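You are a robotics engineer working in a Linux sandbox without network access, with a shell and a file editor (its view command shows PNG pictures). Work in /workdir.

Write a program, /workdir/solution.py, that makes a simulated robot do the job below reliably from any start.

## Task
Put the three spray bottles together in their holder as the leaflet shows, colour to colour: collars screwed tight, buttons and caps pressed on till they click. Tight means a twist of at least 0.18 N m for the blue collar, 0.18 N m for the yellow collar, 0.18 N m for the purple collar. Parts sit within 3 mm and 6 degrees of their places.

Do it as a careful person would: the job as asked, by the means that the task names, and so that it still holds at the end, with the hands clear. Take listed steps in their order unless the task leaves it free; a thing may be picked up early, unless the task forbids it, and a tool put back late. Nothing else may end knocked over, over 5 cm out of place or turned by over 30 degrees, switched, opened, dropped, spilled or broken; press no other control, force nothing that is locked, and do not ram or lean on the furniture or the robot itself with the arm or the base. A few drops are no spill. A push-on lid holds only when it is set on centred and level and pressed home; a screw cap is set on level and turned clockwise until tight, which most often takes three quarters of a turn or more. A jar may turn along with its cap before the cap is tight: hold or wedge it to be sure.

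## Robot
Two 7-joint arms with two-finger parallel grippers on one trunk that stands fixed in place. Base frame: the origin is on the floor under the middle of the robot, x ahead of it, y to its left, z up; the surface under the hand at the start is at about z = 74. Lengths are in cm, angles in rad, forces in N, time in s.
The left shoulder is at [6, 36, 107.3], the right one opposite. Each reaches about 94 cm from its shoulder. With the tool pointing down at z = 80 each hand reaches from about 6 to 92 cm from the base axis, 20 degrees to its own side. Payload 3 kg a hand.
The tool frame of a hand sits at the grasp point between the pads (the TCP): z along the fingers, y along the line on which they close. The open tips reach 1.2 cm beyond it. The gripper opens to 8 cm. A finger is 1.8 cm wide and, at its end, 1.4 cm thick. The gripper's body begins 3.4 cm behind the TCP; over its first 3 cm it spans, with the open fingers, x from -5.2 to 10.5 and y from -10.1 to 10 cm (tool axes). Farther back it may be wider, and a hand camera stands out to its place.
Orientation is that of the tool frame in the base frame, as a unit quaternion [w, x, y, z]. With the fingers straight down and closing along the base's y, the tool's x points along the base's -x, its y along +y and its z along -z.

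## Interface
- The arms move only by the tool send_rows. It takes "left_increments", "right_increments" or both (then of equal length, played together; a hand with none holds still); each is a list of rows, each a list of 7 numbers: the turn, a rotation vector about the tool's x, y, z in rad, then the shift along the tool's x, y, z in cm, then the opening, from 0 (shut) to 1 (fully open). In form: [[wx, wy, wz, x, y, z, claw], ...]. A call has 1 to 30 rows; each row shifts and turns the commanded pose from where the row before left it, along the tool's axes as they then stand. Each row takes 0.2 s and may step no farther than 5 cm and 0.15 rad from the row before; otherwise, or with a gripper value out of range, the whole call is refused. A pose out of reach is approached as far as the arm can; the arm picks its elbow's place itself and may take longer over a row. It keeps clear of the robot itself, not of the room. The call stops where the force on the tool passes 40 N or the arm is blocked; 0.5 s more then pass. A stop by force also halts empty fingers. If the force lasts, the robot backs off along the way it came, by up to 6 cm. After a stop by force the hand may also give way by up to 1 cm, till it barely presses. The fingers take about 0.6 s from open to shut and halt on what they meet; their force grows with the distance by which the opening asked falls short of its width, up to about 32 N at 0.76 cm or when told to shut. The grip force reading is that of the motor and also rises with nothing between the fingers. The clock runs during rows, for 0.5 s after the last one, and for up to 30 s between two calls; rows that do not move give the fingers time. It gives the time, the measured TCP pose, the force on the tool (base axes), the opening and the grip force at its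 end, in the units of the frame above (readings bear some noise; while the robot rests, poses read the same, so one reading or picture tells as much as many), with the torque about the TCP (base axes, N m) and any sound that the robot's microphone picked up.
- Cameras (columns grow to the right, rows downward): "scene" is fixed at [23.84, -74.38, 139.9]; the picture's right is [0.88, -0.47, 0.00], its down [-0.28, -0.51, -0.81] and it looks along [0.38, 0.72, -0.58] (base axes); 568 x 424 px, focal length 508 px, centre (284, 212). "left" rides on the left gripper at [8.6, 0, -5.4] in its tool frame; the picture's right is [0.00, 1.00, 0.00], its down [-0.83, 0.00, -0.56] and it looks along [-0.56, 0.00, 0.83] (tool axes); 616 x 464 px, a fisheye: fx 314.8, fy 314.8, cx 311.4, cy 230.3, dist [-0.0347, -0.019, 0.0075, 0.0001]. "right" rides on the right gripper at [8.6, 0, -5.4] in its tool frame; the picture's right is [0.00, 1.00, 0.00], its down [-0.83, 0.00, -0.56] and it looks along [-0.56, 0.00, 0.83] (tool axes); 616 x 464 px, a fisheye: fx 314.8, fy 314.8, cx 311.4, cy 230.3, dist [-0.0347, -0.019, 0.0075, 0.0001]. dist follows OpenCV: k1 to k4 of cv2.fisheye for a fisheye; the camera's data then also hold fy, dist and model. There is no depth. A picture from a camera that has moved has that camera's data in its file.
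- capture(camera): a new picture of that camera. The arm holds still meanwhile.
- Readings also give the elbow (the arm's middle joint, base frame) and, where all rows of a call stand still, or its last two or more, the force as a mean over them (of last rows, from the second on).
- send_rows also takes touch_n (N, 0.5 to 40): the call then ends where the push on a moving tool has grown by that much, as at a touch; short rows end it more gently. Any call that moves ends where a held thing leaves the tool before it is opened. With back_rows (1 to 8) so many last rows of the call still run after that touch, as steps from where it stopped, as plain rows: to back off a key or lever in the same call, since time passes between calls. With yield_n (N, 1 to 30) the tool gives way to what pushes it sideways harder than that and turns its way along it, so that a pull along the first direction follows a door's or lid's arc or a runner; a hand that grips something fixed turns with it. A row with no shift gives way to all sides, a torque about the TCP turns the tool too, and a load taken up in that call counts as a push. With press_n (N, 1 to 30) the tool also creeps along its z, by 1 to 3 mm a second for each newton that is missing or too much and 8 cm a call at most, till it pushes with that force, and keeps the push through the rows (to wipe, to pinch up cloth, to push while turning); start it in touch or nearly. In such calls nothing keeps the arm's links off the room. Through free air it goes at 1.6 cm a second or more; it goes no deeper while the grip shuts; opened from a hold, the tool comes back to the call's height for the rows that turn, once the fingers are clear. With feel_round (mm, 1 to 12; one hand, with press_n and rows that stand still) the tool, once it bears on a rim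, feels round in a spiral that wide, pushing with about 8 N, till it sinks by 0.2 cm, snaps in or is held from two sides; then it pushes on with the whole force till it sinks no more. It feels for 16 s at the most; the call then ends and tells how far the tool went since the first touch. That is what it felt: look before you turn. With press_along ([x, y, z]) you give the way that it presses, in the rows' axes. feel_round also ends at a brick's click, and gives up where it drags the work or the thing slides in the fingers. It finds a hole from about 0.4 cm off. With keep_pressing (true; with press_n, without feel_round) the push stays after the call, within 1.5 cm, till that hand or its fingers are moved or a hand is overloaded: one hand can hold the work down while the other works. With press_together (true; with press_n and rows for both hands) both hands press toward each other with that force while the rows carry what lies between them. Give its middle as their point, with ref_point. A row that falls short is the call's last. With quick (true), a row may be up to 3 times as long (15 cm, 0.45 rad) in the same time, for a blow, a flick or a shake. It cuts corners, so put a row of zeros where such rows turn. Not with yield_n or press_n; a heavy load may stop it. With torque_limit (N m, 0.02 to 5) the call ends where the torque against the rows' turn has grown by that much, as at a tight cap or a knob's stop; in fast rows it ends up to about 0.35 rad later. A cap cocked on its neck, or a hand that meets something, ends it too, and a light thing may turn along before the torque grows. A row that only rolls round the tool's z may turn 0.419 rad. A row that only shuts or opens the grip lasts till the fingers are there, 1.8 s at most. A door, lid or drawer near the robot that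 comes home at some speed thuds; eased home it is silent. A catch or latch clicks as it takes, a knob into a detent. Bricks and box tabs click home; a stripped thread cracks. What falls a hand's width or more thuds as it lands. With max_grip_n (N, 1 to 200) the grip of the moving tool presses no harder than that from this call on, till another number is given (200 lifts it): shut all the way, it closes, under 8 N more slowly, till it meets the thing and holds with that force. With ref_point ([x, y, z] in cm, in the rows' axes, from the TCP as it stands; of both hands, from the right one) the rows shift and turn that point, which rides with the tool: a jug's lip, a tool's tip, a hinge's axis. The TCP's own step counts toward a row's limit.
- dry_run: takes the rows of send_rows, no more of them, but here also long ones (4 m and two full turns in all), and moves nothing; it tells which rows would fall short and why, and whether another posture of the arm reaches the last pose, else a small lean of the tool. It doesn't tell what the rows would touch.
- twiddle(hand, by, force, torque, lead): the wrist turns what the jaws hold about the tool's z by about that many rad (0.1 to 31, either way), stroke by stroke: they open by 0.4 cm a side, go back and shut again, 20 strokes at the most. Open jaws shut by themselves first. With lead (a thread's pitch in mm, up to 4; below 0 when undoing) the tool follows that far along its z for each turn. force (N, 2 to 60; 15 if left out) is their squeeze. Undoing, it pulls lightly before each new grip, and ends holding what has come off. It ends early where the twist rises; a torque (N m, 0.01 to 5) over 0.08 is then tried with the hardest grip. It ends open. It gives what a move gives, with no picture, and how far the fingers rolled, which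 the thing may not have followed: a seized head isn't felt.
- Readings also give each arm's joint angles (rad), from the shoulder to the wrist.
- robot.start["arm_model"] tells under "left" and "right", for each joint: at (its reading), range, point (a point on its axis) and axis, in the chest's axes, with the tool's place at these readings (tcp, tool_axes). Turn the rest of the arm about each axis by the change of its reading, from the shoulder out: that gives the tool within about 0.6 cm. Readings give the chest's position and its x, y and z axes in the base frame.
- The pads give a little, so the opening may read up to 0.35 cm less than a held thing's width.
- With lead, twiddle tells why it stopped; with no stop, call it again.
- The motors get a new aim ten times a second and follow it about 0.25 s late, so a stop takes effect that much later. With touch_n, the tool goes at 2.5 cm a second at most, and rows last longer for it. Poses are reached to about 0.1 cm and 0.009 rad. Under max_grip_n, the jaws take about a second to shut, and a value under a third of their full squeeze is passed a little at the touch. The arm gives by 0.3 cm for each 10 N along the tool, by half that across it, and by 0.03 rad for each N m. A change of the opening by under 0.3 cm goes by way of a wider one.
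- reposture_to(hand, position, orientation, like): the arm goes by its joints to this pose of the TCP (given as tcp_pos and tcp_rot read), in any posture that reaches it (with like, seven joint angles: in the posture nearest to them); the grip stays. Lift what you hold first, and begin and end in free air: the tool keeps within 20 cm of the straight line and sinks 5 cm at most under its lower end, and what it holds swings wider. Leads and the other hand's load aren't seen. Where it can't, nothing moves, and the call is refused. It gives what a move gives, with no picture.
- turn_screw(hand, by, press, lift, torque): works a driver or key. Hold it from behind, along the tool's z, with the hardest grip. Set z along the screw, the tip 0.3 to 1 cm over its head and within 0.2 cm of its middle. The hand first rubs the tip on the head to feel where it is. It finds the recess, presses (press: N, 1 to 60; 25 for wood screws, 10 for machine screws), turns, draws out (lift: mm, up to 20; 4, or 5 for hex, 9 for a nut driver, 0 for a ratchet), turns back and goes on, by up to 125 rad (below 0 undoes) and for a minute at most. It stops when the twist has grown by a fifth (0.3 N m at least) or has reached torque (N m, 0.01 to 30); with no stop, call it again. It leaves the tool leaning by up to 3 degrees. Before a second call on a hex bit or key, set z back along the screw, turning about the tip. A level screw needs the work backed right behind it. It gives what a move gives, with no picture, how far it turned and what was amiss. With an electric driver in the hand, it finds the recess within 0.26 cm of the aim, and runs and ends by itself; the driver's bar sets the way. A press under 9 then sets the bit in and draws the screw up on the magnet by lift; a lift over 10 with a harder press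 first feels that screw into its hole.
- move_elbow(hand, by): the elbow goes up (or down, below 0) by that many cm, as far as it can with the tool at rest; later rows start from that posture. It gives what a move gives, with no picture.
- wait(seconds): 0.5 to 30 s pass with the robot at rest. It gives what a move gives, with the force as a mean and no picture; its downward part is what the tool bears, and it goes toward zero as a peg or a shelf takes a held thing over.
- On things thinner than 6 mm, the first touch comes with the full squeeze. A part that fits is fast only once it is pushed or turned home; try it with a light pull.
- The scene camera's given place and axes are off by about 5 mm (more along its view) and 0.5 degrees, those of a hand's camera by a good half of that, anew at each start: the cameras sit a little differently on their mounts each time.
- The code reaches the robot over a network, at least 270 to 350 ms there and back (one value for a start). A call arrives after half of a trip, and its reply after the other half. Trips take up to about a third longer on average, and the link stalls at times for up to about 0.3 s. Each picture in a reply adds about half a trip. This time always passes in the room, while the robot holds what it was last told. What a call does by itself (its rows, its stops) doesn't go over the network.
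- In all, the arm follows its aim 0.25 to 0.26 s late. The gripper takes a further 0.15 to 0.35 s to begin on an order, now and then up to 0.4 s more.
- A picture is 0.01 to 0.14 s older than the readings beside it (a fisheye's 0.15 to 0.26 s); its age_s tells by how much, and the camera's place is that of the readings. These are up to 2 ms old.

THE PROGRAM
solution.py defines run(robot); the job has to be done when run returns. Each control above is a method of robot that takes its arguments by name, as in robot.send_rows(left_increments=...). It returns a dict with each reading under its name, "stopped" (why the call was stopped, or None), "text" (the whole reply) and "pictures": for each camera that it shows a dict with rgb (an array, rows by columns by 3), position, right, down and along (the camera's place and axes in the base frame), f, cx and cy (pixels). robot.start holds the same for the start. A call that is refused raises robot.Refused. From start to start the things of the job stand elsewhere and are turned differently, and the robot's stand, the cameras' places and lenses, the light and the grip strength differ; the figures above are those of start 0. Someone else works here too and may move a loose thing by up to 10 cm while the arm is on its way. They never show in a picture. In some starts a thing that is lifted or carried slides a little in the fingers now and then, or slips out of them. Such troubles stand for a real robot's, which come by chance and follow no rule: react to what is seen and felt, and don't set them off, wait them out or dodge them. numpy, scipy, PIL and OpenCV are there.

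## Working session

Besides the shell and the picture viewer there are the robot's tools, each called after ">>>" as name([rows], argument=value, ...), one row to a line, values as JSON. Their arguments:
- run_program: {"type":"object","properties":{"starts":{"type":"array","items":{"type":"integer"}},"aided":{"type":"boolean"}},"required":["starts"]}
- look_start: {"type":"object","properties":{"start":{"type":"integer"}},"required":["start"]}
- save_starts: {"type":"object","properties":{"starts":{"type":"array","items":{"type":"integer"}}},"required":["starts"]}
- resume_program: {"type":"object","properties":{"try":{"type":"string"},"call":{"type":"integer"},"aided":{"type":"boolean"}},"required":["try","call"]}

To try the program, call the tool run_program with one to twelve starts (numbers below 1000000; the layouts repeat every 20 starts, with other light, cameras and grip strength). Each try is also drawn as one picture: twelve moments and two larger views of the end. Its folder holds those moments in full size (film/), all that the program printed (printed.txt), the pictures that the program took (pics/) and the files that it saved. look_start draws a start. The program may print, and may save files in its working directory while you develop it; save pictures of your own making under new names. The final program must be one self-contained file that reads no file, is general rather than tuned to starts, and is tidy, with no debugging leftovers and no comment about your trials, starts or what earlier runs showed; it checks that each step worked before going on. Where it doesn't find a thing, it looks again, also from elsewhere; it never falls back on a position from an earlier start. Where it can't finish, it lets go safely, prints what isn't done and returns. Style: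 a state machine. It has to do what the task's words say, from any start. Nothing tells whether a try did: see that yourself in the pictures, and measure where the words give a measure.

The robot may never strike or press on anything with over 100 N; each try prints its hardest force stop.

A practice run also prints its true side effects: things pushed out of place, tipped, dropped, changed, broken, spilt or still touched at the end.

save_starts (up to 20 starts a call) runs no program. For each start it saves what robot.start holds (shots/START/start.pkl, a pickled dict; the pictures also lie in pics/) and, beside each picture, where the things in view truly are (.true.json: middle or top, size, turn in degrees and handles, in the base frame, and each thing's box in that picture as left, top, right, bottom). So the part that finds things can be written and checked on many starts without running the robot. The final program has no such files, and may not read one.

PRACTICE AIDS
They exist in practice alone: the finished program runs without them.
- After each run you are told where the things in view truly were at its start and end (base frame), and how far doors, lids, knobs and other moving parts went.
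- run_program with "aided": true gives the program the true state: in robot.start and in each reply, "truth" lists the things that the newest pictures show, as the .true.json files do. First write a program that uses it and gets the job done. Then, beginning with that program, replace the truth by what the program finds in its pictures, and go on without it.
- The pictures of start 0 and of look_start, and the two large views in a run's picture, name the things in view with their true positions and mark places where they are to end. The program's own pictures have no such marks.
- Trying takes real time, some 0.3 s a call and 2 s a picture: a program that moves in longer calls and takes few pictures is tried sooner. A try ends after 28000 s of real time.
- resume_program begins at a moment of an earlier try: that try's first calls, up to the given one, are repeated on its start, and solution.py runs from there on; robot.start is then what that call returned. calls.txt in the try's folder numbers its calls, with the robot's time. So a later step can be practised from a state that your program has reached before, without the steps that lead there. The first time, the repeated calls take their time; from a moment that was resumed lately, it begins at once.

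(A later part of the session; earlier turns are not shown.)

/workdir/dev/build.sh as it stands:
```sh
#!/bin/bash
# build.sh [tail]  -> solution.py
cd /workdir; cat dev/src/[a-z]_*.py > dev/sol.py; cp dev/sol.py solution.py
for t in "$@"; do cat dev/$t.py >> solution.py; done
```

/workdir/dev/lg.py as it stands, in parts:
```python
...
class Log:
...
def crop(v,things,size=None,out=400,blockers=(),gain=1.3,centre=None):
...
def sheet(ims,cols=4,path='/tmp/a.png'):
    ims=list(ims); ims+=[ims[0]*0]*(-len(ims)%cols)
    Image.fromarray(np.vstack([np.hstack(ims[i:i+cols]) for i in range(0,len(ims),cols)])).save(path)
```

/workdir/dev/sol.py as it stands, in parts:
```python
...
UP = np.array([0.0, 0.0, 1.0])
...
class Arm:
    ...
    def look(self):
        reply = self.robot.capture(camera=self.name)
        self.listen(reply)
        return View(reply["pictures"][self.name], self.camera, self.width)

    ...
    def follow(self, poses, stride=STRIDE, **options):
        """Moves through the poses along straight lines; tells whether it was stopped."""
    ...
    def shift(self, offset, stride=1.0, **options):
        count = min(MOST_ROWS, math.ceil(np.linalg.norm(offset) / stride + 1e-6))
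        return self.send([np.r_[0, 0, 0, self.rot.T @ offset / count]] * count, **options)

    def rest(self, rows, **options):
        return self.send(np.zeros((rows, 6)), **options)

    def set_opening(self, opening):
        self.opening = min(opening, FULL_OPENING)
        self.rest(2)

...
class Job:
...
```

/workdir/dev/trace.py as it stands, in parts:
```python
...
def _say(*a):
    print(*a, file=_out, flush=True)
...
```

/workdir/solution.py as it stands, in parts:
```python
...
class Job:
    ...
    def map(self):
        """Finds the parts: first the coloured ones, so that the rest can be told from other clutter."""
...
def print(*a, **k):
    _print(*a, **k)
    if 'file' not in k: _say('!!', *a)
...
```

```bash
cd /workdir; for r in 030_start176 032_start176 032_start36; do echo == $r; grep -n -B8 -A10 "RELEASE \[('cap', 'yellow" runs/$r/trace.txt | cut -c1-230; done; ls runs | grep -E "^03[0-4]"
```

```text
== 030_start176
596-   held [43.75  2.82 89.26] tilt 0.002 off [-0.03 -0.03 -0.03] sup 0.61
597-   sight_seat [43.81  2.94 84.5 ] err [ 0.05  0.11 -4.76]
598-   r354 t=936.0 n=5 p=[43.87  3.05 88.25] y=0.98 pt=-0.00 w=2.97 f=[-0.6  1.1  0.3] mz=-0.01 q35=-0.0,0.0 touch_n=4
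599-   look #84 call 355 TRUE [43.8, 3.0, 87.4] foot 85.5 yaw -139.0 tilt 0 DIN [-0.01  0.05  0.05]
600-   held [43.78  2.93 85.63] tilt 0.003 off [-0.05 -0.04 -0.03] sup 0.59
601-   sight_seat [43.8   2.94 84.5 ] err [ 0.02  0.02 -1.13]
602-   align home 87.12
603-   r356 t=939.1 n=8 p=[43.85  3.1  87.3 ] y=0.98 pt=-0.00 w=2.97 f=[ 0.2  0.1 -0.2] mz=-0.03 q35=-0.0,0.0 touch_n=8 heard: snap TOUCH
604:RELEASE [('cap', 'yellow')] cpu 62
605-   r357 t=940.7 n=2 p=[43.86  3.1  87.31] y=0.98 pt=-0.00 w=4.07 f=[ 0.5  0.1 -1.1] mz=0.0 q35=-0.0,0.0
606-   r358 t=942.2 n=3 p=[43.83  3.09 91.27] y=0.98 pt=-0.00 w=4.07 f=[-0.3  0.1  0.7] mz=-0.02 q35=-0.0,0.0
607-   look #85 call 359 TRUE [44.0, 2.7, 88.7] foot 86.7 yaw -139.0 tilt 6
608-   top_sits False yellow cap rise -0.08 tilt 0.020 sup 0.31
609-   r360 t=943.9 n=1 p=[43.77  3.03 94.13] y=0.98 pt=-0.00 w=4.07 f=[-0.1 -0.2  0.5] mz=0.0 q35=-0.0,0.0
610-   r361 t=945.6 n=4 p=[44.6   4.13 93.97] y=1.00 pt=0.31 w=7.98 f=[-0.9  0.1  0.1] mz=-0.02 q35=-0.0,-0.0
611-   MOVED {'name': 'yellow bottle', 'centre': [53.9, 1.2, 76.1], 'size': [4.2, 4.2, 9.2], 'yaw': -172.0, 'tilt': 90, 'foot_top_z': [74.0, 78.2]} [[47.0, 30.6, 78.6], [43.7, 2.9, 83.7], [43.8, 3.0, 82.1]]
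612-   MOVED {'name': 'spray pump', 'centre': [54.1, -0.5, 76.1], 'size': [2.3, 2.3, 10.8], 'yaw': -172.0, 'tilt': 90, 'foot_top_z': [74.5, 77.7]} [[41.8, -21.2, 80.9], [44.5, -25.9, 80.9], [47.3, -30.7, 80.9]]
613-   MOVED {'name': 'spray button', 'centre': [54.9, -5.8, 76.1], 'size': [1.5, 1.5, 1.5], 'yaw': 8.0, 'tilt': 90, 'foot_top_z': [75.1, 77.1]} [[39.0, -4.9, 74.7], [37.7, 14.1, 74.7], [33.0, 7.1, 74.7]]
614-   MOVED {'name': 'yellow collar', 'centre': [54.5, -3.3, 76.1], 'size': [3.5, 3.5, 2.3], 'yaw': -172.0, 'tilt': 90, 'foot_top_z': [74.3, 77.9]} [[35.1, 43.7, 75.1], [43.7, 2.8, 89.8], [43.6, 3.1, 85.8]]
== 032_start176
305-   held [43.76  2.8  89.29] tilt 0.002 off [ 0.04 -0.   -0.01] sup 0.88
306-   sight_seat [43.84  2.92 84.5 ] err [ 0.08  0.12 -4.79]
307-   r186 t=460.9 n=5 p=[43.83  2.98 88.06] y=0.97 pt=0.00 w=2.99 f=[-0.6  0.1 -0.8] mz=-0.02 q35=0.2,-0.1 touch_n=4
308-   look #50 call 187 TRUE [43.8, 3.0, 87.3] foot 85.4 yaw -139.0 tilt 0 DIN [-0.04  0.05 -0.07]
309-   held [43.84  2.91 85.42] tilt 0.007 off [ 0.02 -0.02 -0.02] sup 0.87
310-   sight_seat [43.86  2.94 84.5 ] err [ 0.02  0.03 -0.92]
311-   align home 87.14
312-   r188 t=463.8 n=7 p=[43.79  3.02 87.26] y=0.97 pt=0.00 w=2.99 f=[-0.8 -0.7 -1.1] mz=0.0 q35=0.2,-0.1 touch_n=8 heard: snap TOUCH
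313:RELEASE [('cap', 'yellow')] cpu 43
314-   r189 t=465.4 n=2 p=[43.79  3.03 87.28] y=0.97 pt=0.00 w=4.1 f=[-0.1 -1.3  0.8] mz=0.0 q35=0.2,-0.1
315-   r190 t=466.9 n=3 p=[43.87  3.1  91.33] y=0.97 pt=0.00 w=4.1 f=[ 0.5 -1.1 -0.3] mz=-0.01 q35=0.2,-0.1
316-   look #51 call 191 TRUE [43.8, 3.0, 86.4] foot 84.5 yaw -139.0 tilt 0
317-   WHERE 0 [('yellow bottle', [43.8, 3.0, 79.4], 0.0, 0), ('yellow cap', [43.8, 3.0, 86.4], -139.0, 0)]
318-   r192 t=469.2 n=5 p=[43.68  2.97 87.04] y=0.97 pt=0.01 w=4.1 f=[ 0.   0.  -0.5] mz=-0.02 q35=0.2,-0.1
319-   r193 t=470.8 n=2 p=[43.69  2.98 87.06] y=0.97 pt=0.00 w=2.97 f=[ 0.7 -0.3  0. ] mz=0.0 q35=0.2,-0.1
320-   r194 t=471.9 n=1 p=[43.69  3.   87.13] y=0.97 pt=0.00 w=2.97 f=[ 0.7 -1.1 -0.9] mz=0.04 q35=0.2,-0.1
321-   r195 t=473.7 n=2 p=[43.7   2.98 87.23] y=0.97 pt=0.00 w=4.07 f=[0.1 0.9 0.2] mz=0.02 q35=0.2,-0.1
322-   r196 t=475.2 n=3 p=[43.75  2.89 91.18] y=0.97 pt=0.00 w=4.07 f=[ 0.6 -0.3  0.2] mz=0.0 q35=0.2,-0.1
323-   look #52 call 197 TRUE [43.8, 3.0, 86.4] foot 84.5 yaw -140.0 tilt 0
== 032_start36
279-   r170 t=433.3 n=1 p=[43.78  3.09 88.01] y=0.98 pt=0.00 w=2.97 f=[-0.1  0.3  0.1] mz=-0.05 q35=0.4,-0.2
280-   look #43 call 171 TRUE [43.8, 3.1, 87.3] foot 85.5 yaw -139.0 tilt 0 DIN [-0.03 -0.01 -0.04]
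281-   held [43.8   3.05 85.48] tilt 0.005 off [ 0.03 -0.02  0.02] sup 0.84
282-   held [43.8   3.05 85.48] tilt 0.005 off [ 0.03 -0.02  0.02] sup 0.84
283-   sight_seat [43.86  3.   84.5 ] err [ 0.06 -0.05 -0.98]
284-   r172 t=435.0 n=1 p=[43.86  3.07 87.9 ] y=0.98 pt=-0.01 w=2.97 f=[0.3 0.1 0. ] mz=-0.05 q35=0.4,-0.2 touch_n=4
285-   align home 87.03
286-   r173 t=437.2 n=7 p=[43.86  3.07 87.12] y=0.99 pt=-0.00 w=2.97 f=[-2.2 -0.9  0.4] mz=0.0 q35=0.4,-0.2 touch_n=8 heard: snap TOUCH
287:RELEASE [('cap', 'yellow')] cpu 36
288-   r174 t=438.8 n=2 p=[43.91  3.02 87.13] y=0.99 pt=-0.00 w=4.06 f=[0.7 0.  0.2] mz=0.03 q35=0.4,-0.2
289-   r175 t=440.4 n=3 p=[43.98  3.   91.23] y=0.99 pt=-0.00 w=4.06 f=[-1.   0.3 -0.2] mz=0.0 q35=0.4,-0.2
290-   look #44 call 176 TRUE [43.8, 3.0, 86.4] foot 84.5 yaw -138.0 tilt 0
291-   WHERE 0 [('yellow bottle', [43.8, 3.0, 79.4], -1.0, 0), ('yellow cap', [43.8, 3.0, 86.4], -138.0, 0)]
292-   r177 t=442.7 n=5 p=[43.82  3.13 87.08] y=0.99 pt=-0.00 w=4.06 f=[ 1.  -0.3 -0.7] mz=0.01 q35=0.4,-0.2
293-   r178 t=444.3 n=2 p=[43.79  3.14 87.03] y=0.99 pt=-0.00 w=2.96 f=[-0.3 -0.3  0. ] mz=0.02 q35=0.4,-0.2
294-   r179 t=445.3 n=1 p=[43.8   3.14 87.13] y=0.99 pt=-0.00 w=2.96 f=[ 0.4 -0.8  0. ] mz=0.02 q35=0.4,-0.2
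295-   r180 t=446.7 n=2 p=[43.8   3.14 87.14] y=0.99 pt=-0.00 w=4.07 f=[ 0.8 -0.3  0.3] mz=0.01 q35=0.4,-0.2
296-   r181 t=448.1 n=3 p=[43.83  3.03 91.15] y=0.99 pt=-0.00 w=4.07 f=[-0.2 -0.1  0.2] mz=0.02 q35=0.4,-0.2
297-   look #45 call 182 TRUE [43.8, 3.0, 86.4] foot 84.5 yaw -139.0 tilt 0
030_start171
030_start172
030_start173
030_start174
030_start175
030_start176
030_start177
030_start178
030_start183
030_start187
031_start176
031_start196
031_start216
031_start36
032_start176
032_start36
033_start176
033_start36
034_start200
034_start201
034_start202
034_start204
034_start205
034_start206
034_start208
034_start209
034_start210
034_start236
```

```bash
cd /workdir; for r in 032_start176 032_start36; do echo == $r; grep -n -B14 -A6 "JUMPED" runs/$r/trace.txt | cut -c1-230; done; for r in 033_start176 033_start36; do echo == $r; grep -c WHERE runs/$r/trace.txt; grep JUMPED runs/$r/trace.txt; done
```

```text
== 032_start176
318-   r192 t=469.2 n=5 p=[43.68  2.97 87.04] y=0.97 pt=0.01 w=4.1 f=[ 0.   0.  -0.5] mz=-0.02 q35=0.2,-0.1
319-   r193 t=470.8 n=2 p=[43.69  2.98 87.06] y=0.97 pt=0.00 w=2.97 f=[ 0.7 -0.3  0. ] mz=0.0 q35=0.2,-0.1
320-   r194 t=471.9 n=1 p=[43.69  3.   87.13] y=0.97 pt=0.00 w=2.97 f=[ 0.7 -1.1 -0.9] mz=0.04 q35=0.2,-0.1
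321-   r195 t=473.7 n=2 p=[43.7   2.98 87.23] y=0.97 pt=0.00 w=4.07 f=[0.1 0.9 0.2] mz=0.02 q35=0.2,-0.1
322-   r196 t=475.2 n=3 p=[43.75  2.89 91.18] y=0.97 pt=0.00 w=4.07 f=[ 0.6 -0.3  0.2] mz=0.0 q35=0.2,-0.1
323-   look #52 call 197 TRUE [43.8, 3.0, 86.4] foot 84.5 yaw -140.0 tilt 0
324-   WHERE 1 [('yellow bottle', [43.8, 3.0, 79.4], 0.0, 0), ('yellow cap', [43.8, 3.0, 86.4], -140.0, 0)]
325-   r198 t=477.6 n=5 p=[43.73  3.15 87.23] y=0.97 pt=0.01 w=4.07 f=[-0.3 -0.1  1.2] mz=-0.01 q35=0.2,-0.1
326-   r199 t=479.2 n=2 p=[43.74  3.14 87.25] y=0.97 pt=0.00 w=2.99 f=[ 0.3  0.9 -0.2] mz=0.01 q35=0.2,-0.1
327-   r200 t=480.2 n=1 p=[43.75  3.12 87.36] y=0.97 pt=0.00 w=2.99 f=[ 0.6  0.6 -0.1] mz=-0.02 q35=0.2,-0.1
328-   r201 t=481.9 n=2 p=[43.76  3.13 87.36] y=0.97 pt=0.00 w=4.07 f=[ 0.  -0.3 -0.6] mz=-0.03 q35=0.2,-0.1
329-   r202 t=483.3 n=3 p=[43.59  3.15 91.32] y=0.97 pt=0.00 w=4.08 f=[0.9 0.  0.1] mz=0.01 q35=0.2,-0.1
330-   look #53 call 203 TRUE [43.8, 2.9, 88.7] foot 86.6 yaw -143.0 tilt 9
331-   WHERE 2 [('yellow bottle', [43.0, 3.7, 81.8], -3.0, 9), ('yellow cap', [43.8, 2.9, 88.7], -143.0, 9)]
332:!! JUMPED 2
333-   look #54 call 204 TRUE [43.8, 2.9, 88.7] foot 86.6 yaw -143.0 tilt 9
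334-   top_sits False yellow cap rise -0.00 tilt 0.026 sup 0.22
335-   r205 t=485.8 n=1 p=[43.62  3.17 94.06] y=0.97 pt=0.00 w=4.08 f=[-0.1  0.2 -0.6] mz=-0.03 q35=0.2,-0.1
336-   r206 t=487.4 n=4 p=[44.56  3.94 93.99] y=1.00 pt=0.29 w=7.99 f=[-0.6  0.2  0.1] mz=-0.04 q35=0.2,-0.1
337-   MOVED {'name': 'spray pump', 'centre': [54.4, -0.3, 76.0], 'size': [2.3, 2.3, 10.8], 'yaw': 167.0, 'tilt': 90, 'foot_top_z': [74.4, 77.6]} [[41.8, -21.2, 80.9], [44.5, -25.9, 80.9], [47.3, -30.7, 80.9]]
338-   MOVED {'name': 'yellow bottle', 'centre': [54.8, 1.5, 76.1], 'size': [4.2, 4.2, 9.2], 'yaw': 167.0, 'tilt': 90, 'foot_top_z': [74.0, 78.2]} [[47.0, 30.6, 78.6], [43.9, 3.0, 83.7], [43.8, 2.9, 82.1]]
== 032_start36
334-   r213 t=489.9 n=5 p=[44.02  3.03 87.04] y=0.99 pt=-0.00 w=4.05 f=[ 0.5  0.5 -0.1] mz=0.0 q35=0.4,-0.2
335-   r214 t=491.5 n=2 p=[44.02  3.02 87.05] y=0.99 pt=-0.00 w=2.96 f=[-0.7  0.2  0.6] mz=0.02 q35=0.4,-0.2
336-   r215 t=492.5 n=1 p=[43.91  3.03 87.24] y=0.99 pt=-0.00 w=2.96 f=[ 0.  -0.1  0.2] mz=-0.01 q35=0.4,-0.2
337-   r216 t=494.1 n=2 p=[43.91  3.04 87.29] y=0.99 pt=-0.00 w=4.07 f=[ 0.  -0.3 -0.3] mz=0.0 q35=0.4,-0.2
338-   r217 t=495.6 n=3 p=[43.92  3.   91.29] y=0.99 pt=-0.00 w=4.07 f=[-0.2  0.6  0.5] mz=0.0 q35=0.4,-0.2
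339-   look #51 call 218 TRUE [43.8, 3.0, 86.4] foot 84.5 yaw -137.0 tilt 0
340-   WHERE 7 [('yellow bottle', [43.8, 3.0, 79.4], 0.0, 0), ('yellow cap', [43.8, 3.0, 86.4], -137.0, 0)]
341-   r219 t=497.9 n=5 p=[43.68  3.19 87.  ] y=0.99 pt=-0.00 w=4.07 f=[-0.2  0.   0.1] mz=0.03 q35=0.4,-0.2
342-   r220 t=499.5 n=2 p=[43.7   3.21 87.07] y=0.99 pt=-0.01 w=3.0 f=[ 0.2 -0.2  1. ] mz=-0.01 q35=0.4,-0.2
343-   r221 t=500.5 n=1 p=[43.7   3.17 87.38] y=0.99 pt=-0.00 w=3.0 f=[ 0.5 -0.1 -1.2] mz=-0.01 q35=0.4,-0.2
344-   r222 t=501.9 n=2 p=[43.71  3.18 87.37] y=0.99 pt=-0.00 w=4.07 f=[ 0.   0.7 -0.3] mz=-0.02 q35=0.4,-0.2
345-   r223 t=503.3 n=3 p=[43.68  3.14 91.37] y=0.99 pt=-0.01 w=4.07 f=[-0.4 -0.5 -0.1] mz=0.01 q35=0.4,-0.2
346-   look #52 call 224 TRUE [42.8, 2.6, 88.5] foot 86.3 yaw -144.0 tilt 9
347-   WHERE 8 [('yellow bottle', [43.8, 2.7, 81.6], -7.0, 9), ('yellow cap', [42.8, 2.6, 88.5], -144.0, 9)]
348:!! JUMPED 8
349-   look #53 call 225 TRUE [42.8, 2.6, 88.5] foot 86.3 yaw -144.0 tilt 9
350-   top_sits False yellow cap rise -0.03 tilt 0.031 sup 0.17
351-   r226 t=505.4 n=1 p=[43.65  3.15 94.07] y=0.99 pt=-0.00 w=4.07 f=[ 0.4 -0.8 -0.8] mz=0.01 q35=0.5,-0.1
352-   r227 t=507.1 n=4 p=[44.63  4.17 93.92] y=1.00 pt=0.30 w=7.98 f=[0.2 0.3 0.1] mz=0.04 q35=0.4,-0.2
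353-   MOVED {'name': 'spray pump', 'centre': [37.0, 3.0, 78.2], 'size': [2.3, 2.3, 10.8], 'yaw': -117.0, 'tilt': 113, 'foot_top_z': [74.5, 81.8]} [[41.8, -21.2, 80.9], [44.5, -25.9, 80.9], [47.3, -30.7, 80.9]]
354-   MOVED {'name': 'yellow bottle', 'centre': [38.6, 2.7, 78.9], 'size': [4.2, 4.2, 9.2], 'yaw': 180.0, 'tilt': 113, 'foot_top_z': [75.0, 82.7]} [[47.0, 30.6, 78.6], [43.9, 2.9, 83.8], [43.8, 3.0, 81.9]]
== 033_start176
45
== 033_start36
45
```

```bash
cd /workdir; export OMP_NUM_THREADS=1 OPENBLAS_NUM_THREADS=1; cat > /tmp/v.py <<'E'
import sys; sys.path.insert(0,'/workdir/dev')
from lg import *
L=Log('036_start227'); ims=[crop(L[i],[],size=300,out=500) for i in (106,107)]
L=Log('030_start176'); ims+=[crop(L[i],[],size=200,out=500) for i in (84,85)]
sheet(ims,2)
E
python3 /tmp/v.py
```

```text
(no output)
```

View /tmp/a.png

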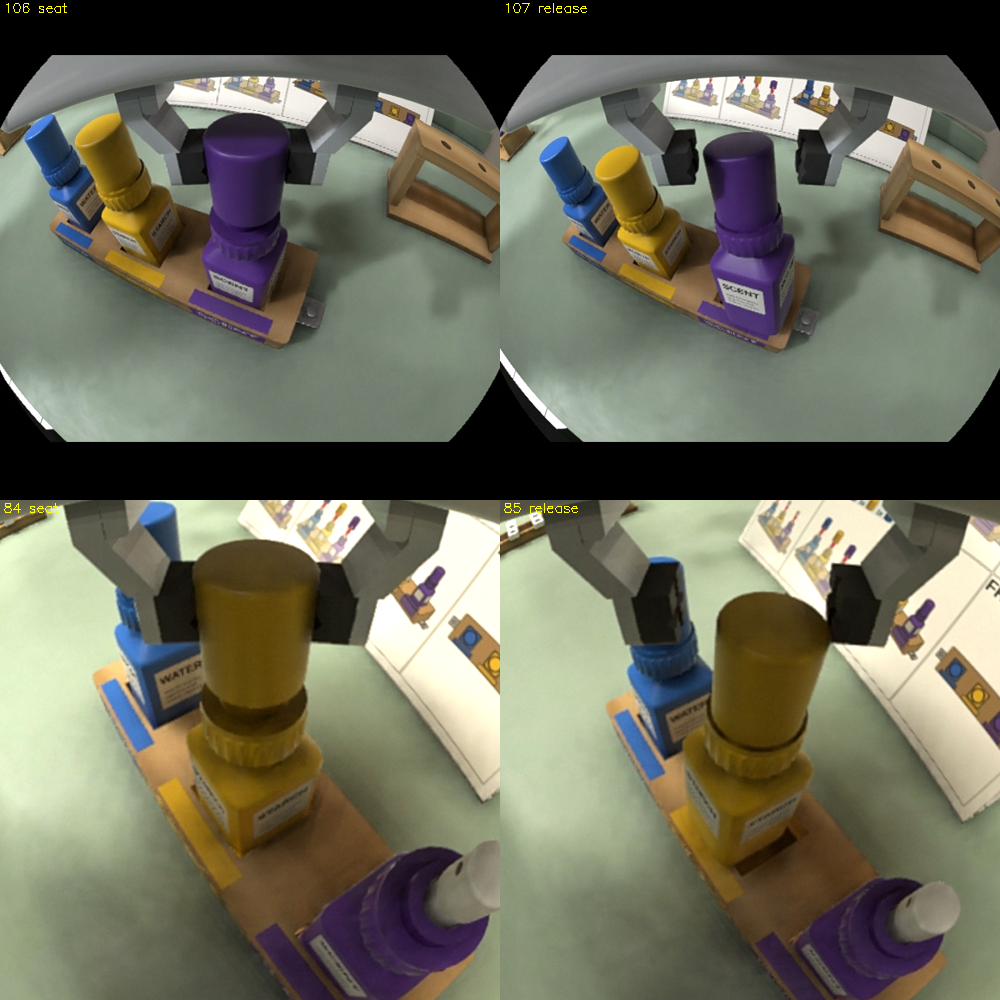

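```bash
cd /workdir; sed -n 183,192p runs/032_start176/calls.txt | cut -c1-200; cat > dev/jump.py <<'E'
import numpy as np
SEED, MODE = 1, 'lift'
def run(robot):
    rng = np.random.default_rng(SEED)
    def send(rows, **o):
        r = robot.send_rows(right_increments=[[0,0,0,*map(float,x[:3]),x[3]/8] for x in rows], **o)
        ts = {t['name']: t for t in r.get('truth') or []}
        b = ts.get('yellow bottle'); c = ts.get('yellow cap')
        heard = [l for l in r['text'].split('\n') if 'heard' in l]
        s = f"t={r['time_s']} p={r['right_tcp_pos']} w={r['right_grip_width']} f={r['right_force']} B {b and (b['centre'], b['yaw'], b['tilt'])} C {c and (c['centre'], c['yaw'], c['tilt'])} {heard}"
        return r, s, b and (b['centre'][2] > 80.2 or b['tilt'] > 4)
    r = robot.start
    print(r['right_tcp_pos'], r['right_grip_width'])
    for i in range(60):
        d = rng.uniform(0.15, 0.4)
        r, s, out = send([[0,0,-d,0]]); print(i, 'lift ', s)
        r, s, out = send([[0,0,0,4.07]]*2); print(i, 'open ', s)
        if out: break
        r, s, out = send([[0,0,-4/3,4.07]]*3); print(i, 'rise ', s)
        if out: break
        dz = r['right_tcp_pos'][2] - 87.2
        r, s, out = send([[0,0,dz/4,4.07]]*4)
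        r, s, out = send([[0,0,0,0]]*2); print(i, 'shut ', s)
    r, s, out = send([[0,0,0,4.07]]*2); print('after', s)
E
cp dev/jump.py solution.py
```

```text
183 446.1 s send_rows
184 449.1 s send_rows
185 456.0 s send_rows
186 457.6 s send_rows
187 457.9 s capture
188 460.9 s send_rows
189 461.3 s capture
190 463.8 s send_rows
191 465.4 s send_rows
192 466.9 s send_rows
```

>>> resume_program(try="032_start176", call=188, aided=true)

```text
start 176: the program ran to its end; ended at 858 s after 301 calls; force stops 0; side effects: none; picture: runs/037_start176/film.png
truly, at the start (base frame, cm): blue bottle middle [39.1, 35.8, 78.6], turned 2.0 degrees; spray pump middle [41.8, -21.2, 80.9], turned -60.0 degrees; yellow bottle middle [47.0, 30.6, 78.6], turned 49.0 degrees; spray pump middle [44.5, -25.9, 80.9], turned -60.0 degrees; purple bottle middle [32.7, 23.5, 78.6], turned 106.0 degrees; spray pump middle [47.3, -30.7, 80.9], turned -60.0 degrees; blue collar middle [33.0, 13.4, 75.1], turned -89.0 degrees; spray button middle [39.0, -4.9, 74.7], turned 30.0 degrees; blue cap middle [64.3, -36.1, 75.8], turned -4.0 degrees; yellow collar middle [35.1, 43.7, 75.1], turned 71.0 degrees; spray button middle [37.7, 14.1, 74.7], turned -3.0 degrees; yellow cap middle [72.1, -18.2, 75.8], turned -150.0 degrees; purple collar middle [51.9, 45.1, 75.1], turned 79.0 degrees; spray button middle [33.0, 7.1, 74.7], turned 36.0 degrees; purple cap middle [58.6, -21.1, 75.8], turned 81.0 degrees; spray leaflet middle [69.7, 14.2, 87.3], turned -101.0 degrees
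truly, at the end (base frame, cm): blue bottle middle [39.1, 35.8, 78.6], turned 2.0 degrees; yellow bottle middle [43.7, 3.0, 79.4], turned 0.0 degrees; spray pump middle [44.5, -25.9, 80.9], turned -60.0 degrees; purple bottle middle [32.7, 23.5, 78.6], turned 106.0 degrees; spray pump middle [47.3, -30.7, 80.9], turned -60.0 degrees; blue collar middle [33.0, 13.4, 75.1], turned -89.0 degrees; spray button middle [67.6, -25.7, 74.7], turned 61.0 degrees; blue cap middle [64.3, -36.1, 75.8], turned -4.0 degrees; yellow collar middle [35.3, 43.7, 75.1], turned 71.0 degrees; spray button middle [37.7, 14.1, 74.7], turned -3.0 degrees; yellow cap middle [44.2, 3.5, 85.5], turned -136.0 degrees; purple collar middle [51.9, 45.1, 75.1], turned 79.0 degrees; spray button middle [33.0, 7.1, 74.7], turned 36.0 degrees; purple cap middle [58.6, -21.1, 75.8], turned 81.0 degrees; spray leaflet middle [69.7, 14.2, 87.3], turned -101.0 degrees; pump stand middle [44.5, -25.9, 78.8], turned -60.0 degrees
[44.33, 3.14, 91.45] w=4.12 f=[0.1, -0.6, -0.1] B ([43.8, 2.9, 79.4], 0.0, 0) C ([44.3, 3.4, 85.4], -136.0, 21) []
55 shut  t=826.0 p=[44.21, 3.14, 87.17] w=3.0 f=[-0.4, -0.3, -0.3] B ([43.8, 2.9, 79.4], 0.0, 0) C ([44.3, 3.4, 85.4], -136.0, 21) []
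56 lift  t=827.1 p=[44.19, 3.13, 87.59] w=3.0 f=[-0.1, 0.1, 0.1] B ([43.8, 2.9, 79.4], 0.0, 0) C ([44.3, 3.4, 85.9], -136.0, 21) []
56 open  t=828.5 p=[44.2, 3.13, 87.58] w=4.11 f=[-0.3, -0.9, 0.2] B ([43.8, 2.9, 79.4], 0.0, 0) C ([44.3, 3.4, 85.4], -136.0, 21) []
56 rise  t=830.0 p=[44.2, 3.08, 91.51] w=4.11 f=[0.5, -0.2, 0.4] B ([43.8, 2.9, 79.4], 0.0, 0) C ([44.3, 3.4, 85.4], -136.0, 21) []
56 shut  t=833.4 p=[44.24, 3.18, 87.14] w=3.01 f=[0.4, 0.1, 0.0] B ([43.8, 2.9, 79.4], 0.0, 0) C ([44.3, 3.4, 85.4], -136.0, 21) []
57 lift  t=834.5 p=[44.23, 3.2, 87.5] w=3.01 f=[0.1, -0.1, 0.7] B ([43.8, 2.9, 79.4], 0.0, 0) C ([44.3, 3.4, 85.8], -136.0, 21) []
57 open  t=836.0 p=[44.23, 3.2, 87.51] w=4.1 f=[-0.4, 0.6, 0.0] B ([43.8, 2.9, 79.4], 0.0, 0) C ([44.3, 3.4, 85.4], -136.0, 21) []
57 rise  t=837.4 p=[44.17, 3.16, 91.54] w=4.1 f=[-0.3, -0.4, 0.4] B ([43.8, 2.9, 79.4], 0.0, 0) C ([44.3, 3.4, 85.4], -136.0, 21) []
57 shut  t=840.7 p=[44.2, 3.08, 87.26] w=2.98 f=[-0.3, -0.6, -0.1] B ([43.8, 2.9, 79.4], 0.0, 0) C ([44.3, 3.4, 85.4], -136.0, 21) []
58 lift  t=841.8 p=[44.14, 3.19, 87.58] w=2.98 f=[0.0, -0.2, -0.9] B ([43.8, 2.9, 79.4], 0.0, 0) C ([44.3, 3.5, 85.7], -136.0, 21) []
58 open  t=843.4 p=[44.15, 3.18, 87.58] w=4.06 f=[-0.2, 0.9, 0.0] B ([43.8, 2.9, 79.4], 0.0, 0) C ([44.3, 3.4, 85.5], -135.0, 21) []
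58 rise  t=844.8 p=[44.21, 3.18, 91.63] w=4.06 f=[-0.2, -0.7, 0.2] B ([43.8, 2.9, 79.4], 0.0, 0) C ([44.3, 3.4, 85.5], -135.0, 21) []
58 shut  t=848.4 p=[44.15, 3.21, 87.13] w=2.98 f=[0.1, -0.5, -0.3] B ([43.8, 2.9, 79.4], 0.0, 0) C ([44.3, 3.5, 85.4], -135.0, 21) []
59 lift  t=849.5 p=[44.17, 3.2, 87.43] w=3.02 f=[-0.6, -0.4, 0.8] B ([43.8, 2.9, 79.4], 0.0, 0) C ([44.3, 3.5, 85.8], -135.0, 21) []
59 open  t=851.1 p=[44.17, 3.2, 87.42] w=4.1 f=[-0.6, -0.3, 1.3] B ([43.8, 2.9, 79.4], 0.0, 0) C ([44.3, 3.4, 85.4], -136.0, 21) []
59 rise  t=852.5 p=[44.2, 3.18, 91.44] w=4.1 f=[1.2, 0.9, 0.3] B ([43.8, 2.9, 79.4], 0.0, 0) C ([44.3, 3.4, 85.4], -136.0, 21) []
59 shut  t=855.8 p=[44.09, 3.17, 87.11] w=3.01 f=[0.9, -0.5, 0.2] B ([43.7, 3.0, 79.4], 0.0, 0) C ([44.2, 3.5, 85.5], -136.0, 21) []
after t=857.5 p=[44.08, 3.17, 87.11] w=4.08 f=[0.5, -0.4, 0.1] B ([43.7, 3.0, 79.4], 0.0, 0) C ([44.2, 3.5, 85.5], -136.0, 21) []
```

```bash
cd /workdir; cat > dev/jump2.py <<'E'

# ---- practice harness: only the yellow bottle, then its release many times over
_map = Job.map
def _map2(self):
    r = _map(self); self.steps = [s for s in self.steps if s[1] == 'yellow']; return r
Job.map = _map2
def _where(job, tag):
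    arm = job.arm; ts = [(t['centre'], t['yaw'], t['tilt']) for n in ('yellow bottle', 'yellow cap') for t in arm.reply['truth'] if t['name'] == n]
    _say('   WHERE', tag, arm.pose.pos, arm.width, ts); return any(t[0][2] > 87.3 or t[2] > 4 for t in ts)
_let_go = Job.let_go
def _let_go2(self, rise):
    if not (self.held and self.held.kind == 'cap'): return _let_go(self, rise)
    arm, rng = self.arm, np.random.default_rng(1); grip = replace(arm.pose, pos=np.r_[arm.pose.pos[:2], 87.2])
    self.held = None
    for i in range(70):
        _where(self, f'{i} held')
        arm.set_opening(4.07)
        if _where(self, f'{i} open'): print('JUMPED AT OPENING', i); break
        arm.shift(4 * UP, stride=2.0)
        if _where(self, f'{i} rise'): print('JUMPED AT RISING', i); break
        arm.follow([replace(grip, pos=grip.pos + np.r_[rng.normal(0, 0.07, 2), 0])], stride=1.0)
        arm.set_opening(0.0); arm.shift(rng.uniform(0.1, 0.3) * UP)
    arm.rest(5); _where(self, 'rest'); arm.look(); arm.set_opening(4.07); arm.shift(4 * UP, stride=2.0); _where(self, 'end')
Job.let_go = _let_go2
E
dev/build.sh trace jump2
```

```text
(no output)
```

>>> run_program(starts=[176,36,227], aided=true)

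```text
start 176: the program ran to its end; ended at 445 s after 189 calls; force stops 0; side effects: none; picture: runs/038_start176/film.png
truly, at the start (base frame, cm): blue bottle middle [39.1, 35.8, 78.6], turned 2.0 degrees; spray pump middle [41.8, -21.2, 80.9], turned -60.0 degrees; yellow bottle middle [47.0, 30.6, 78.6], turned 49.0 degrees; spray pump middle [44.5, -25.9, 80.9], turned -60.0 degrees; purple bottle middle [32.7, 23.5, 78.6], turned 106.0 degrees; spray pump middle [47.3, -30.7, 80.9], turned -60.0 degrees; blue collar middle [33.0, 13.4, 75.1], turned -89.0 degrees; spray button middle [39.0, -4.9, 74.7], turned 30.0 degrees; blue cap middle [64.3, -36.1, 75.8], turned -4.0 degrees; yellow collar middle [35.1, 43.7, 75.1], turned 71.0 degrees; spray button middle [37.7, 14.1, 74.7], turned -3.0 degrees; yellow cap middle [72.1, -18.2, 75.8], turned -150.0 degrees; purple collar middle [51.9, 45.1, 75.1], turned 79.0 degrees; spray button middle [33.0, 7.1, 74.7], turned 36.0 degrees; purple cap middle [58.6, -21.1, 75.8], turned 81.0 degrees; spray leaflet middle [69.7, 14.2, 87.3], turned -101.0 degrees
truly, at the end (base frame, cm): blue bottle middle [39.1, 35.8, 78.6], turned 2.0 degrees; spray pump middle [53.0, 1.3, 76.0], turned 154.0 degrees; yellow bottle middle [53.9, 2.9, 76.1], turned 59.0 degrees; spray pump middle [44.6, -26.0, 80.9], turned -60.0 degrees; purple bottle middle [32.7, 23.5, 78.6], turned 106.0 degrees; spray pump middle [47.3, -30.8, 80.9], turned -60.0 degrees; blue collar middle [33.0, 13.4, 75.1], turned -89.0 degrees; spray button middle [67.0, -25.8, 74.7], turned 129.0 degrees; blue cap middle [64.3, -36.1, 75.8], turned -4.0 degrees; yellow collar middle [51.9, -1.2, 76.1], turned 154.0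 degrees; spray button middle [37.7, 14.1, 74.7], turned -3.0 degrees; yellow cap middle [50.8, -3.4, 76.1], turned 154.0 degrees; purple collar middle [51.9, 45.1, 75.1], turned 79.0 degrees; spray button middle [50.6, -3.5, 76.0], turned -26.0 degrees; purple cap middle [58.6, -21.1, 75.8], turned 81.0 degrees; blue sock peg middle [51.4, 64.1, 78.8], turned -90.0 degrees
JUMPED AT RISING 1
not done: cap of the yellow bottle: it clicked, but is not seen in its place

start 36: the program ran to its end; ended at 482 s after 211 calls; force stops 0; side effects: none; picture: runs/038_start36/film.png
truly, at the start (base frame, cm): blue bottle middle [39.1, 35.8, 78.6], turned 2.0 degrees; spray pump middle [41.8, -21.2, 80.9], turned -60.0 degrees; yellow bottle middle [47.0, 30.6, 78.6], turned 49.0 degrees; spray pump middle [44.5, -25.9, 80.9], turned -60.0 degrees; purple bottle middle [32.7, 23.5, 78.6], turned 106.0 degrees; spray pump middle [47.3, -30.7, 80.9], turned -60.0 degrees; blue collar middle [33.0, 13.4, 75.1], turned -89.0 degrees; spray button middle [39.0, -4.9, 74.7], turned 30.0 degrees; blue cap middle [64.3, -36.1, 75.8], turned -4.0 degrees; yellow collar middle [35.1, 43.7, 75.1], turned 71.0 degrees; spray button middle [37.7, 14.1, 74.7], turned -3.0 degrees; yellow cap middle [72.1, -18.2, 75.8], turned -150.0 degrees; purple collar middle [51.9, 45.1, 75.1], turned 79.0 degrees; spray button middle [33.0, 7.1, 74.7], turned 36.0 degrees; purple cap middle [58.6, -21.1, 75.8], turned 81.0 degrees; spray leaflet middle [69.7, 14.2, 87.3], turned -101.0 degrees
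truly, at the end (base frame, cm): blue bottle middle [39.1, 35.8, 78.6], turned 2.0 degrees; spray pump middle [54.2, 0.0, 76.1], turned -172.0 degrees; yellow bottle middle [53.9, 1.7, 76.1], turned -172.0 degrees; spray pump middle [44.5, -25.9, 80.9], turned -60.0 degrees; purple bottle middle [32.7, 23.5, 78.6], turned 106.0 degrees; spray pump middle [47.3, -30.7, 80.9], turned -60.0 degrees; blue collar middle [33.0, 13.4, 75.1], turned -89.0 degrees; spray button middle [67.4, -25.8, 74.7], turned 62.0 degrees; blue cap middle [64.3, -36.1, 75.8], turned -4.0 degrees; yellow collar middle [54.5, -2.8, 76.1], turned -172.0 degrees; spray button middle [37.7, 14.1, 74.7], turned -3.0 degrees; yellow cap middle [54.8, -5.2, 76.1], turned 8.0 degrees; purple collar middle [51.9, 45.1, 75.1], turned 79.0 degrees; spray button middle [55.0, -5.4, 76.1], turned -172.0 degrees; purple cap middle [58.6, -21.1, 75.8], turned 81.0 degrees; pump stand middle [44.5, -25.9, 78.8], turned -60.0 degrees
JUMPED AT RISING 2
not done: cap of the yellow bottle: it clicked, but is not seen in its place

start 227: the program ran to its end; ended at 570 s after 274 calls; force stops 0; side effects: spray cap1 is still touched; picture: runs/038_start227/film.png
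truly, at the start (base frame, cm): blue bottle middle [58.4, 17.3, 78.6], turned -176.0 degrees; spray pump middle [61.0, -34.8, 80.9], turned -88.0 degrees; yellow bottle middle [47.2, 9.7, 78.6], turned 9.0 degrees; spray pump middle [61.1, -40.3, 80.9], turned -88.0 degrees; purple bottle middle [59.3, -8.3, 78.6], turned 172.0 degrees; spray pump middle [61.3, -45.8, 80.9], turned -88.0 degrees; blue collar middle [30.5, -16.0, 75.1], turned -163.0 degrees; spray button middle [53.4, -14.8, 74.7], turned 115.0 degrees; blue cap middle [32.7, -23.7, 75.8], turned -132.0 degrees; yellow collar middle [27.5, -7.6, 75.1], turned 80.0 degrees; spray button middle [38.4, -18.6, 74.7], turned 124.0 degrees; yellow cap middle [44.6, -31.7, 75.8], turned 162.0 degrees; purple collar middle [33.1, 1.8, 75.1], turned 13.0 degrees; spray button middle [68.0, -47.7, 74.7], turned -81.0 degrees; purple cap middle [39.6, -44.4, 75.8], turned 151.0 degrees; pump stand middle [61.1, -40.3, 78.8], turned -88.0 degrees
truly, at the end (base frame, cm): blue bottle middle [58.4, 17.3, 78.6], turned -176.0 degrees; spray pump middle [61.0, -34.9, 80.9], turned -88.0 degrees; yellow bottle middle [42.2, -50.0, 98.5], turned -57.0 degrees; spray pump middle [42.1, -50.0, 100.3], turned -111.0 degrees; purple bottle middle [59.3, -8.3, 78.6], turned 172.0 degrees; spray pump middle [61.3, -45.9, 80.9], turned -88.0 degrees; blue collar middle [30.5, -16.0, 75.1], turned -163.0 degrees; spray button middle [42.2, -49.8, 105.6], turned 150.0 degrees; blue cap middle [32.7, -23.7, 75.8], turned -132.0 degrees; yellow collar middle [42.2, -49.9, 103.0], turned -46.0 degrees; spray button middle [43.0, 32.0, 74.7], turned 95.0 degrees; yellow cap middle [42.2, -49.8, 105.5], turned 106.0 degrees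; purple collar middle [33.1, 1.8, 75.1], turned 13.0 degrees; spray button middle [68.0, -47.7, 74.7], turned -81.0 degrees; purple cap middle [39.6, -44.4, 75.8], turned 151.0 degrees; blue sock peg middle [51.4, 53.7, 78.8], turned -90.0 degrees
JUMPED AT RISING 17
not done: cap of the yellow bottle: it clicked, but is not seen in its place
```

```bash
cd /workdir; for r in 038_start176 038_start36 038_start227; do echo == $r; grep -n -B12 -A14 "JUMPED" runs/$r/trace.txt | grep -v MOVED | cut -c1-200; done
```

```text
== 038_start176
273-   r170 t=416.9 n=2 p=[43.89  3.13 87.14] y=0.99 pt=0.01 w=4.09 f=[0.9 0.4 0.7] mz=-0.01 q35=0.3,-0.2
274-   WHERE 0 open [43.89  3.13 87.14] 4.09 [([43.9, 3.0, 79.4], 0.0, 0), ([43.9, 3.1, 86.4], -139.0, 0)]
275-   r171 t=418.4 n=3 p=[43.85  3.1  90.77] y=0.99 pt=0.01 w=4.09 f=[ 0.2 -0.1 -0.5] mz=0.0 q35=0.4,-0.1
276-   WHERE 0 rise [43.85  3.1  90.77] 4.09 [([43.9, 3.0, 79.4], 0.0, 0), ([43.9, 3.1, 86.4], -139.0, 0)]
277-   r172 t=420.1 n=4 p=[43.95  3.21 87.26] y=0.99 pt=0.00 w=4.09 f=[-0.2 -0.4 -0.4] mz=-0.01 q35=0.4,-0.2
278-   r173 t=421.7 n=2 p=[43.96  3.2  87.26] y=0.99 pt=0.00 w=2.98 f=[ 0.6  0.7 -0.1] mz=0.02 q35=0.4,-0.2
279-   r174 t=422.8 n=1 p=[43.94  3.06 87.36] y=0.99 pt=0.00 w=2.98 f=[ 0.6  0.3 -0.4] mz=-0.02 q35=0.4,-0.2
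280-   WHERE 1 held [43.94  3.06 87.36] 2.98 [([43.8, 2.9, 79.5], 0.0, 0), ([43.9, 2.9, 86.5], -139.0, 0)]
281-   r175 t=424.4 n=2 p=[43.92  3.08 87.34] y=0.99 pt=0.00 w=4.05 f=[-0.2  0.  -0.2] mz=-0.01 q35=0.4,-0.2
282-   WHERE 1 open [43.92  3.08 87.34] 4.05 [([43.7, 3.1, 79.6], 0.0, 2), ([43.5, 3.2, 86.5], -139.0, 2)]
283-   r176 t=425.8 n=3 p=[44.11  3.2  91.43] y=0.99 pt=0.00 w=4.06 f=[ 0.7  0.1 -0.2] mz=0.0 q35=0.4,-0.1
284-   WHERE 1 rise [44.11  3.2  91.43] 4.06 [([43.4, 3.4, 81.8], 1.0, 8), ([44.1, 2.7, 88.7], -138.0, 8)]
285:!! JUMPED AT RISING 1
286-   r177 t=427.8 n=5 p=[44.11  3.22 91.42] y=0.99 pt=0.00 w=4.06 f=[-0.8 -0.5 -0.3] mz=0.0 q35=0.4,-0.1
287-   WHERE rest [44.11  3.22 91.42] 4.06 [([43.4, 3.4, 81.8], 1.0, 8), ([44.1, 2.7, 88.7], -138.0, 8)]
288-   look #41 call 178 TRUE [44.1, 2.7, 88.7] foot 86.7 yaw -138.0 tilt 8
289-   r179 t=429.7 n=2 p=[44.11  3.22 91.42] y=0.99 pt=0.00 w=4.06 f=[ 0.7  0.2 -0.1] mz=0.0 q35=0.4,-0.1
290-   r180 t=431.1 n=3 p=[43.94  3.18 95.42] y=0.99 pt=0.00 w=4.05 f=[-0.2 -0.4 -0.6] mz=0.01 q35=0.4,-0.1
291-   WHERE end [43.94  3.18 95.42] 4.05 [([55.6, 2.0, 76.8], 160.0, 91), ([53.3, -4.6, 76.7], 166.0, 91)]
297-   look #42 call 181 TRUE [50.8, -3.4, 76.1] foot 73.9 yaw 154.0 tilt 90
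298-   top_sits False yellow cap rise -0.18 tilt 0.009 sup 0.16
299-   r182 t=433.4 n=4 p=[44.5   4.07 94.05] y=1.00 pt=0.30 w=7.95 f=[-0.6 -0.6 -0.9] mz=-0.02 q35=0.4,-0.2
== 038_start36
304-   r190 t=452.1 n=2 p=[43.86  3.03 87.32] y=0.98 pt=-0.00 w=4.05 f=[ 0.  -0.2 -0.5] mz=0.04 q35=0.8,-0.5
305-   WHERE 1 open [43.86  3.03 87.32] 4.05 [([43.8, 3.0, 79.4], -2.0, 0), ([43.8, 3.0, 86.4], -139.0, 0)]
306-   r191 t=453.5 n=3 p=[43.87  3.09 91.2 ] y=0.98 pt=-0.00 w=4.05 f=[ 0.   0.1 -0.1] mz=0.01 q35=0.9,-0.4
307-   WHERE 1 rise [43.87  3.09 91.2 ] 4.05 [([43.8, 3.0, 79.4], -2.0, 0), ([43.8, 3.0, 86.4], -139.0, 0)]
308-   r192 t=455.4 n=5 p=[43.68  3.1  87.34] y=0.98 pt=-0.00 w=4.05 f=[ 0.8 -0.9  0.1] mz=-0.04 q35=0.8,-0.5
309-   r193 t=457.0 n=2 p=[43.68  3.06 87.3 ] y=0.98 pt=0.01 w=2.98 f=[0.6 0.3 0. ] mz=0.06 q35=0.8,-0.5
310-   r194 t=458.0 n=1 p=[43.68  3.05 87.49] y=0.98 pt=0.01 w=2.98 f=[-0.6 -0.2 -1.1] mz=0.02 q35=0.8,-0.5
311-   WHERE 2 held [43.68  3.05 87.49] 2.98 [([43.8, 3.0, 79.6], -2.0, 1), ([43.7, 3.1, 86.6], -138.0, 0)]
312-   r195 t=459.6 n=2 p=[43.67  3.05 87.48] y=0.98 pt=0.01 w=4.06 f=[ 0.  -0.6 -1.3] mz=0.01 q35=0.8,-0.5
313-   WHERE 2 open [43.67  3.05 87.48] 4.06 [([43.6, 3.1, 79.7], 0.0, 3), ([43.3, 3.4, 86.7], -137.0, 3)]
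314-   r196 t=461.0 n=3 p=[43.69  3.08 91.5 ] y=0.98 pt=0.00 w=4.06 f=[0.4 0.5 0.3] mz=0.01 q35=0.9,-0.4
315-   WHERE 2 rise [43.69  3.08 91.5 ] 4.06 [([43.1, 3.6, 81.8], -5.0, 9), ([43.9, 2.8, 88.7], -142.0, 9)]
316:!! JUMPED AT RISING 2
317-   r197 t=462.8 n=5 p=[43.64  3.07 91.46] y=0.98 pt=0.00 w=4.06 f=[ 1.3  0.2 -0.6] mz=-0.01 q35=0.9,-0.4
318-   WHERE rest [43.64  3.07 91.46] 4.06 [([43.1, 3.6, 81.8], -5.0, 9), ([43.8, 2.8, 88.7], -142.0, 9)]
319-   look #43 call 198 TRUE [43.8, 2.8, 88.7] foot 86.6 yaw -142.0 tilt 9
320-   r199 t=464.5 n=2 p=[43.64  3.06 91.46] y=0.98 pt=0.00 w=4.06 f=[-0.4 -0.4  0.1] mz=0.02 q35=0.9,-0.4
321-   r200 t=465.9 n=3 p=[43.61  3.1  95.48] y=0.98 pt=0.00 w=4.06 f=[ 1.3 -1.2 -0.5] mz=0.01 q35=1.0,-0.3
322-   WHERE end [43.61  3.1  95.48] 4.06 [([53.9, 1.7, 76.1], -172.0, 90), ([54.8, -5.2, 76.1], 8.0, 90)]
328-   look #44 call 201 TRUE [54.8, -5.2, 76.1] foot 73.9 yaw 8.0 tilt 90
329-   top_sits False yellow cap rise 0.19 tilt 0.027 sup 0.20
330-   r202 t=470.8 n=4 p=[44.41  4.06 94.08] y=1.00 pt=0.30 w=7.95 f=[0.5 0.4 0.3] mz=0.0 q35=-0.0,-0.0
== 038_start227
412-   r256 t=541.8 n=2 p=[ 43.65 -12.15  87.45] y=0.98 pt=-0.00 w=4.08 f=[-1.   0.   0.2] mz=0.02 q35=0.2,-0.0
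413-   WHERE 16 open [ 43.65 -12.15  87.45] 4.08 [([43.8, -12.0, 79.4], -1.0, 0), ([43.8, -12.0, 86.4], 162.0, 0)]
414-   r257 t=543.3 n=3 p=[ 43.7  -12.09  91.36] y=0.98 pt=-0.00 w=4.08 f=[ 0.1 -0.1 -0.2] mz=-0.01 q35=0.2,0.0
415-   WHERE 16 rise [ 43.7  -12.09  91.36] 4.08 [([43.8, -12.0, 79.4], -1.0, 0), ([43.8, -12.0, 86.4], 162.0, 0)]
416-   r258 t=545.1 n=5 p=[ 43.7  -11.96  87.24] y=0.98 pt=-0.00 w=4.08 f=[-0.5 -0.5  0.2] mz=-0.04 q35=0.2,-0.0
417-   r259 t=546.7 n=2 p=[ 43.69 -11.96  87.29] y=0.98 pt=-0.00 w=2.91 f=[-0.6  0.3  2. ] mz=0.04 q35=0.2,-0.0
418-   r260 t=547.7 n=1 p=[ 43.69 -11.96  87.4 ] y=0.98 pt=-0.00 w=2.96 f=[-0.7 -0.3 -0.8] mz=0.03 q35=0.2,-0.0
419-   WHERE 17 held [ 43.69 -11.96  87.4 ] 2.96 [([43.8, -12.0, 79.5], -1.0, 1), ([43.7, -12.0, 86.5], 162.0, 1)]
420-   r261 t=549.4 n=2 p=[ 43.71 -11.96  87.4 ] y=0.98 pt=-0.01 w=4.05 f=[ 0.5 -0.3 -0.6] mz=0.04 q35=0.2,-0.0
421-   WHERE 17 open [ 43.71 -11.96  87.4 ] 4.05 [([43.6, -11.9, 79.6], -1.0, 3), ([43.3, -11.7, 86.6], 162.0, 3)]
422-   r262 t=550.8 n=3 p=[ 43.7  -12.08  91.42] y=0.98 pt=-0.00 w=4.05 f=[ 0.   0.4 -0.9] mz=-0.01 q35=0.2,0.0
423-   WHERE 17 rise [ 43.7  -12.08  91.42] 4.05 [([43.6, -12.0, 83.6], -1.0, 3), ([43.3, -11.8, 90.6], 162.0, 3)]
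424:!! JUMPED AT RISING 17
425-   r263 t=552.6 n=5 p=[ 43.68 -12.07  91.46] y=0.98 pt=-0.00 w=4.05 f=[ 0.2 -0.5  0.1] mz=-0.02 q35=0.2,0.0
426-   WHERE rest [ 43.68 -12.07  91.46] 4.05 [([43.6, -12.0, 83.7], -1.0, 3), ([43.3, -11.8, 90.6], 162.0, 3)]
427-   look #45 call 264 TRUE [43.3, -11.8, 90.6] foot 88.7 yaw 162.0 tilt 3
428-   r265 t=554.3 n=2 p=[ 43.68 -12.07  91.46] y=0.98 pt=-0.00 w=4.05 f=[-0.1  0.2  0.3] mz=-0.01 q35=0.2,0.0
429-   r266 t=555.7 n=3 p=[ 43.91 -11.97  95.31] y=0.98 pt=-0.00 w=4.05 f=[-0.1  0.2 -1. ] mz=-0.03 q35=0.2,0.0
430-   WHERE end [ 43.91 -11.97  95.31] 4.05 [([43.8, -11.9, 87.5], -1.0, 3), ([43.5, -11.7, 94.5], 162.0, 3)]
431-   look #46 call 267 TRUE [43.5, -11.7, 94.5] foot 92.5 yaw 162.0 tilt 3
432-   top_sits False yellow cap rise -0.13 tilt 0.019 sup 0.40
433-   r268 t=558.3 n=5 p=[ 44.72 -11.19  94.19] y=0.76 pt=0.30 w=8.01 f=[-0.6  0.3  0. ] mz=-0.01 q35=0.2,-0.1
```

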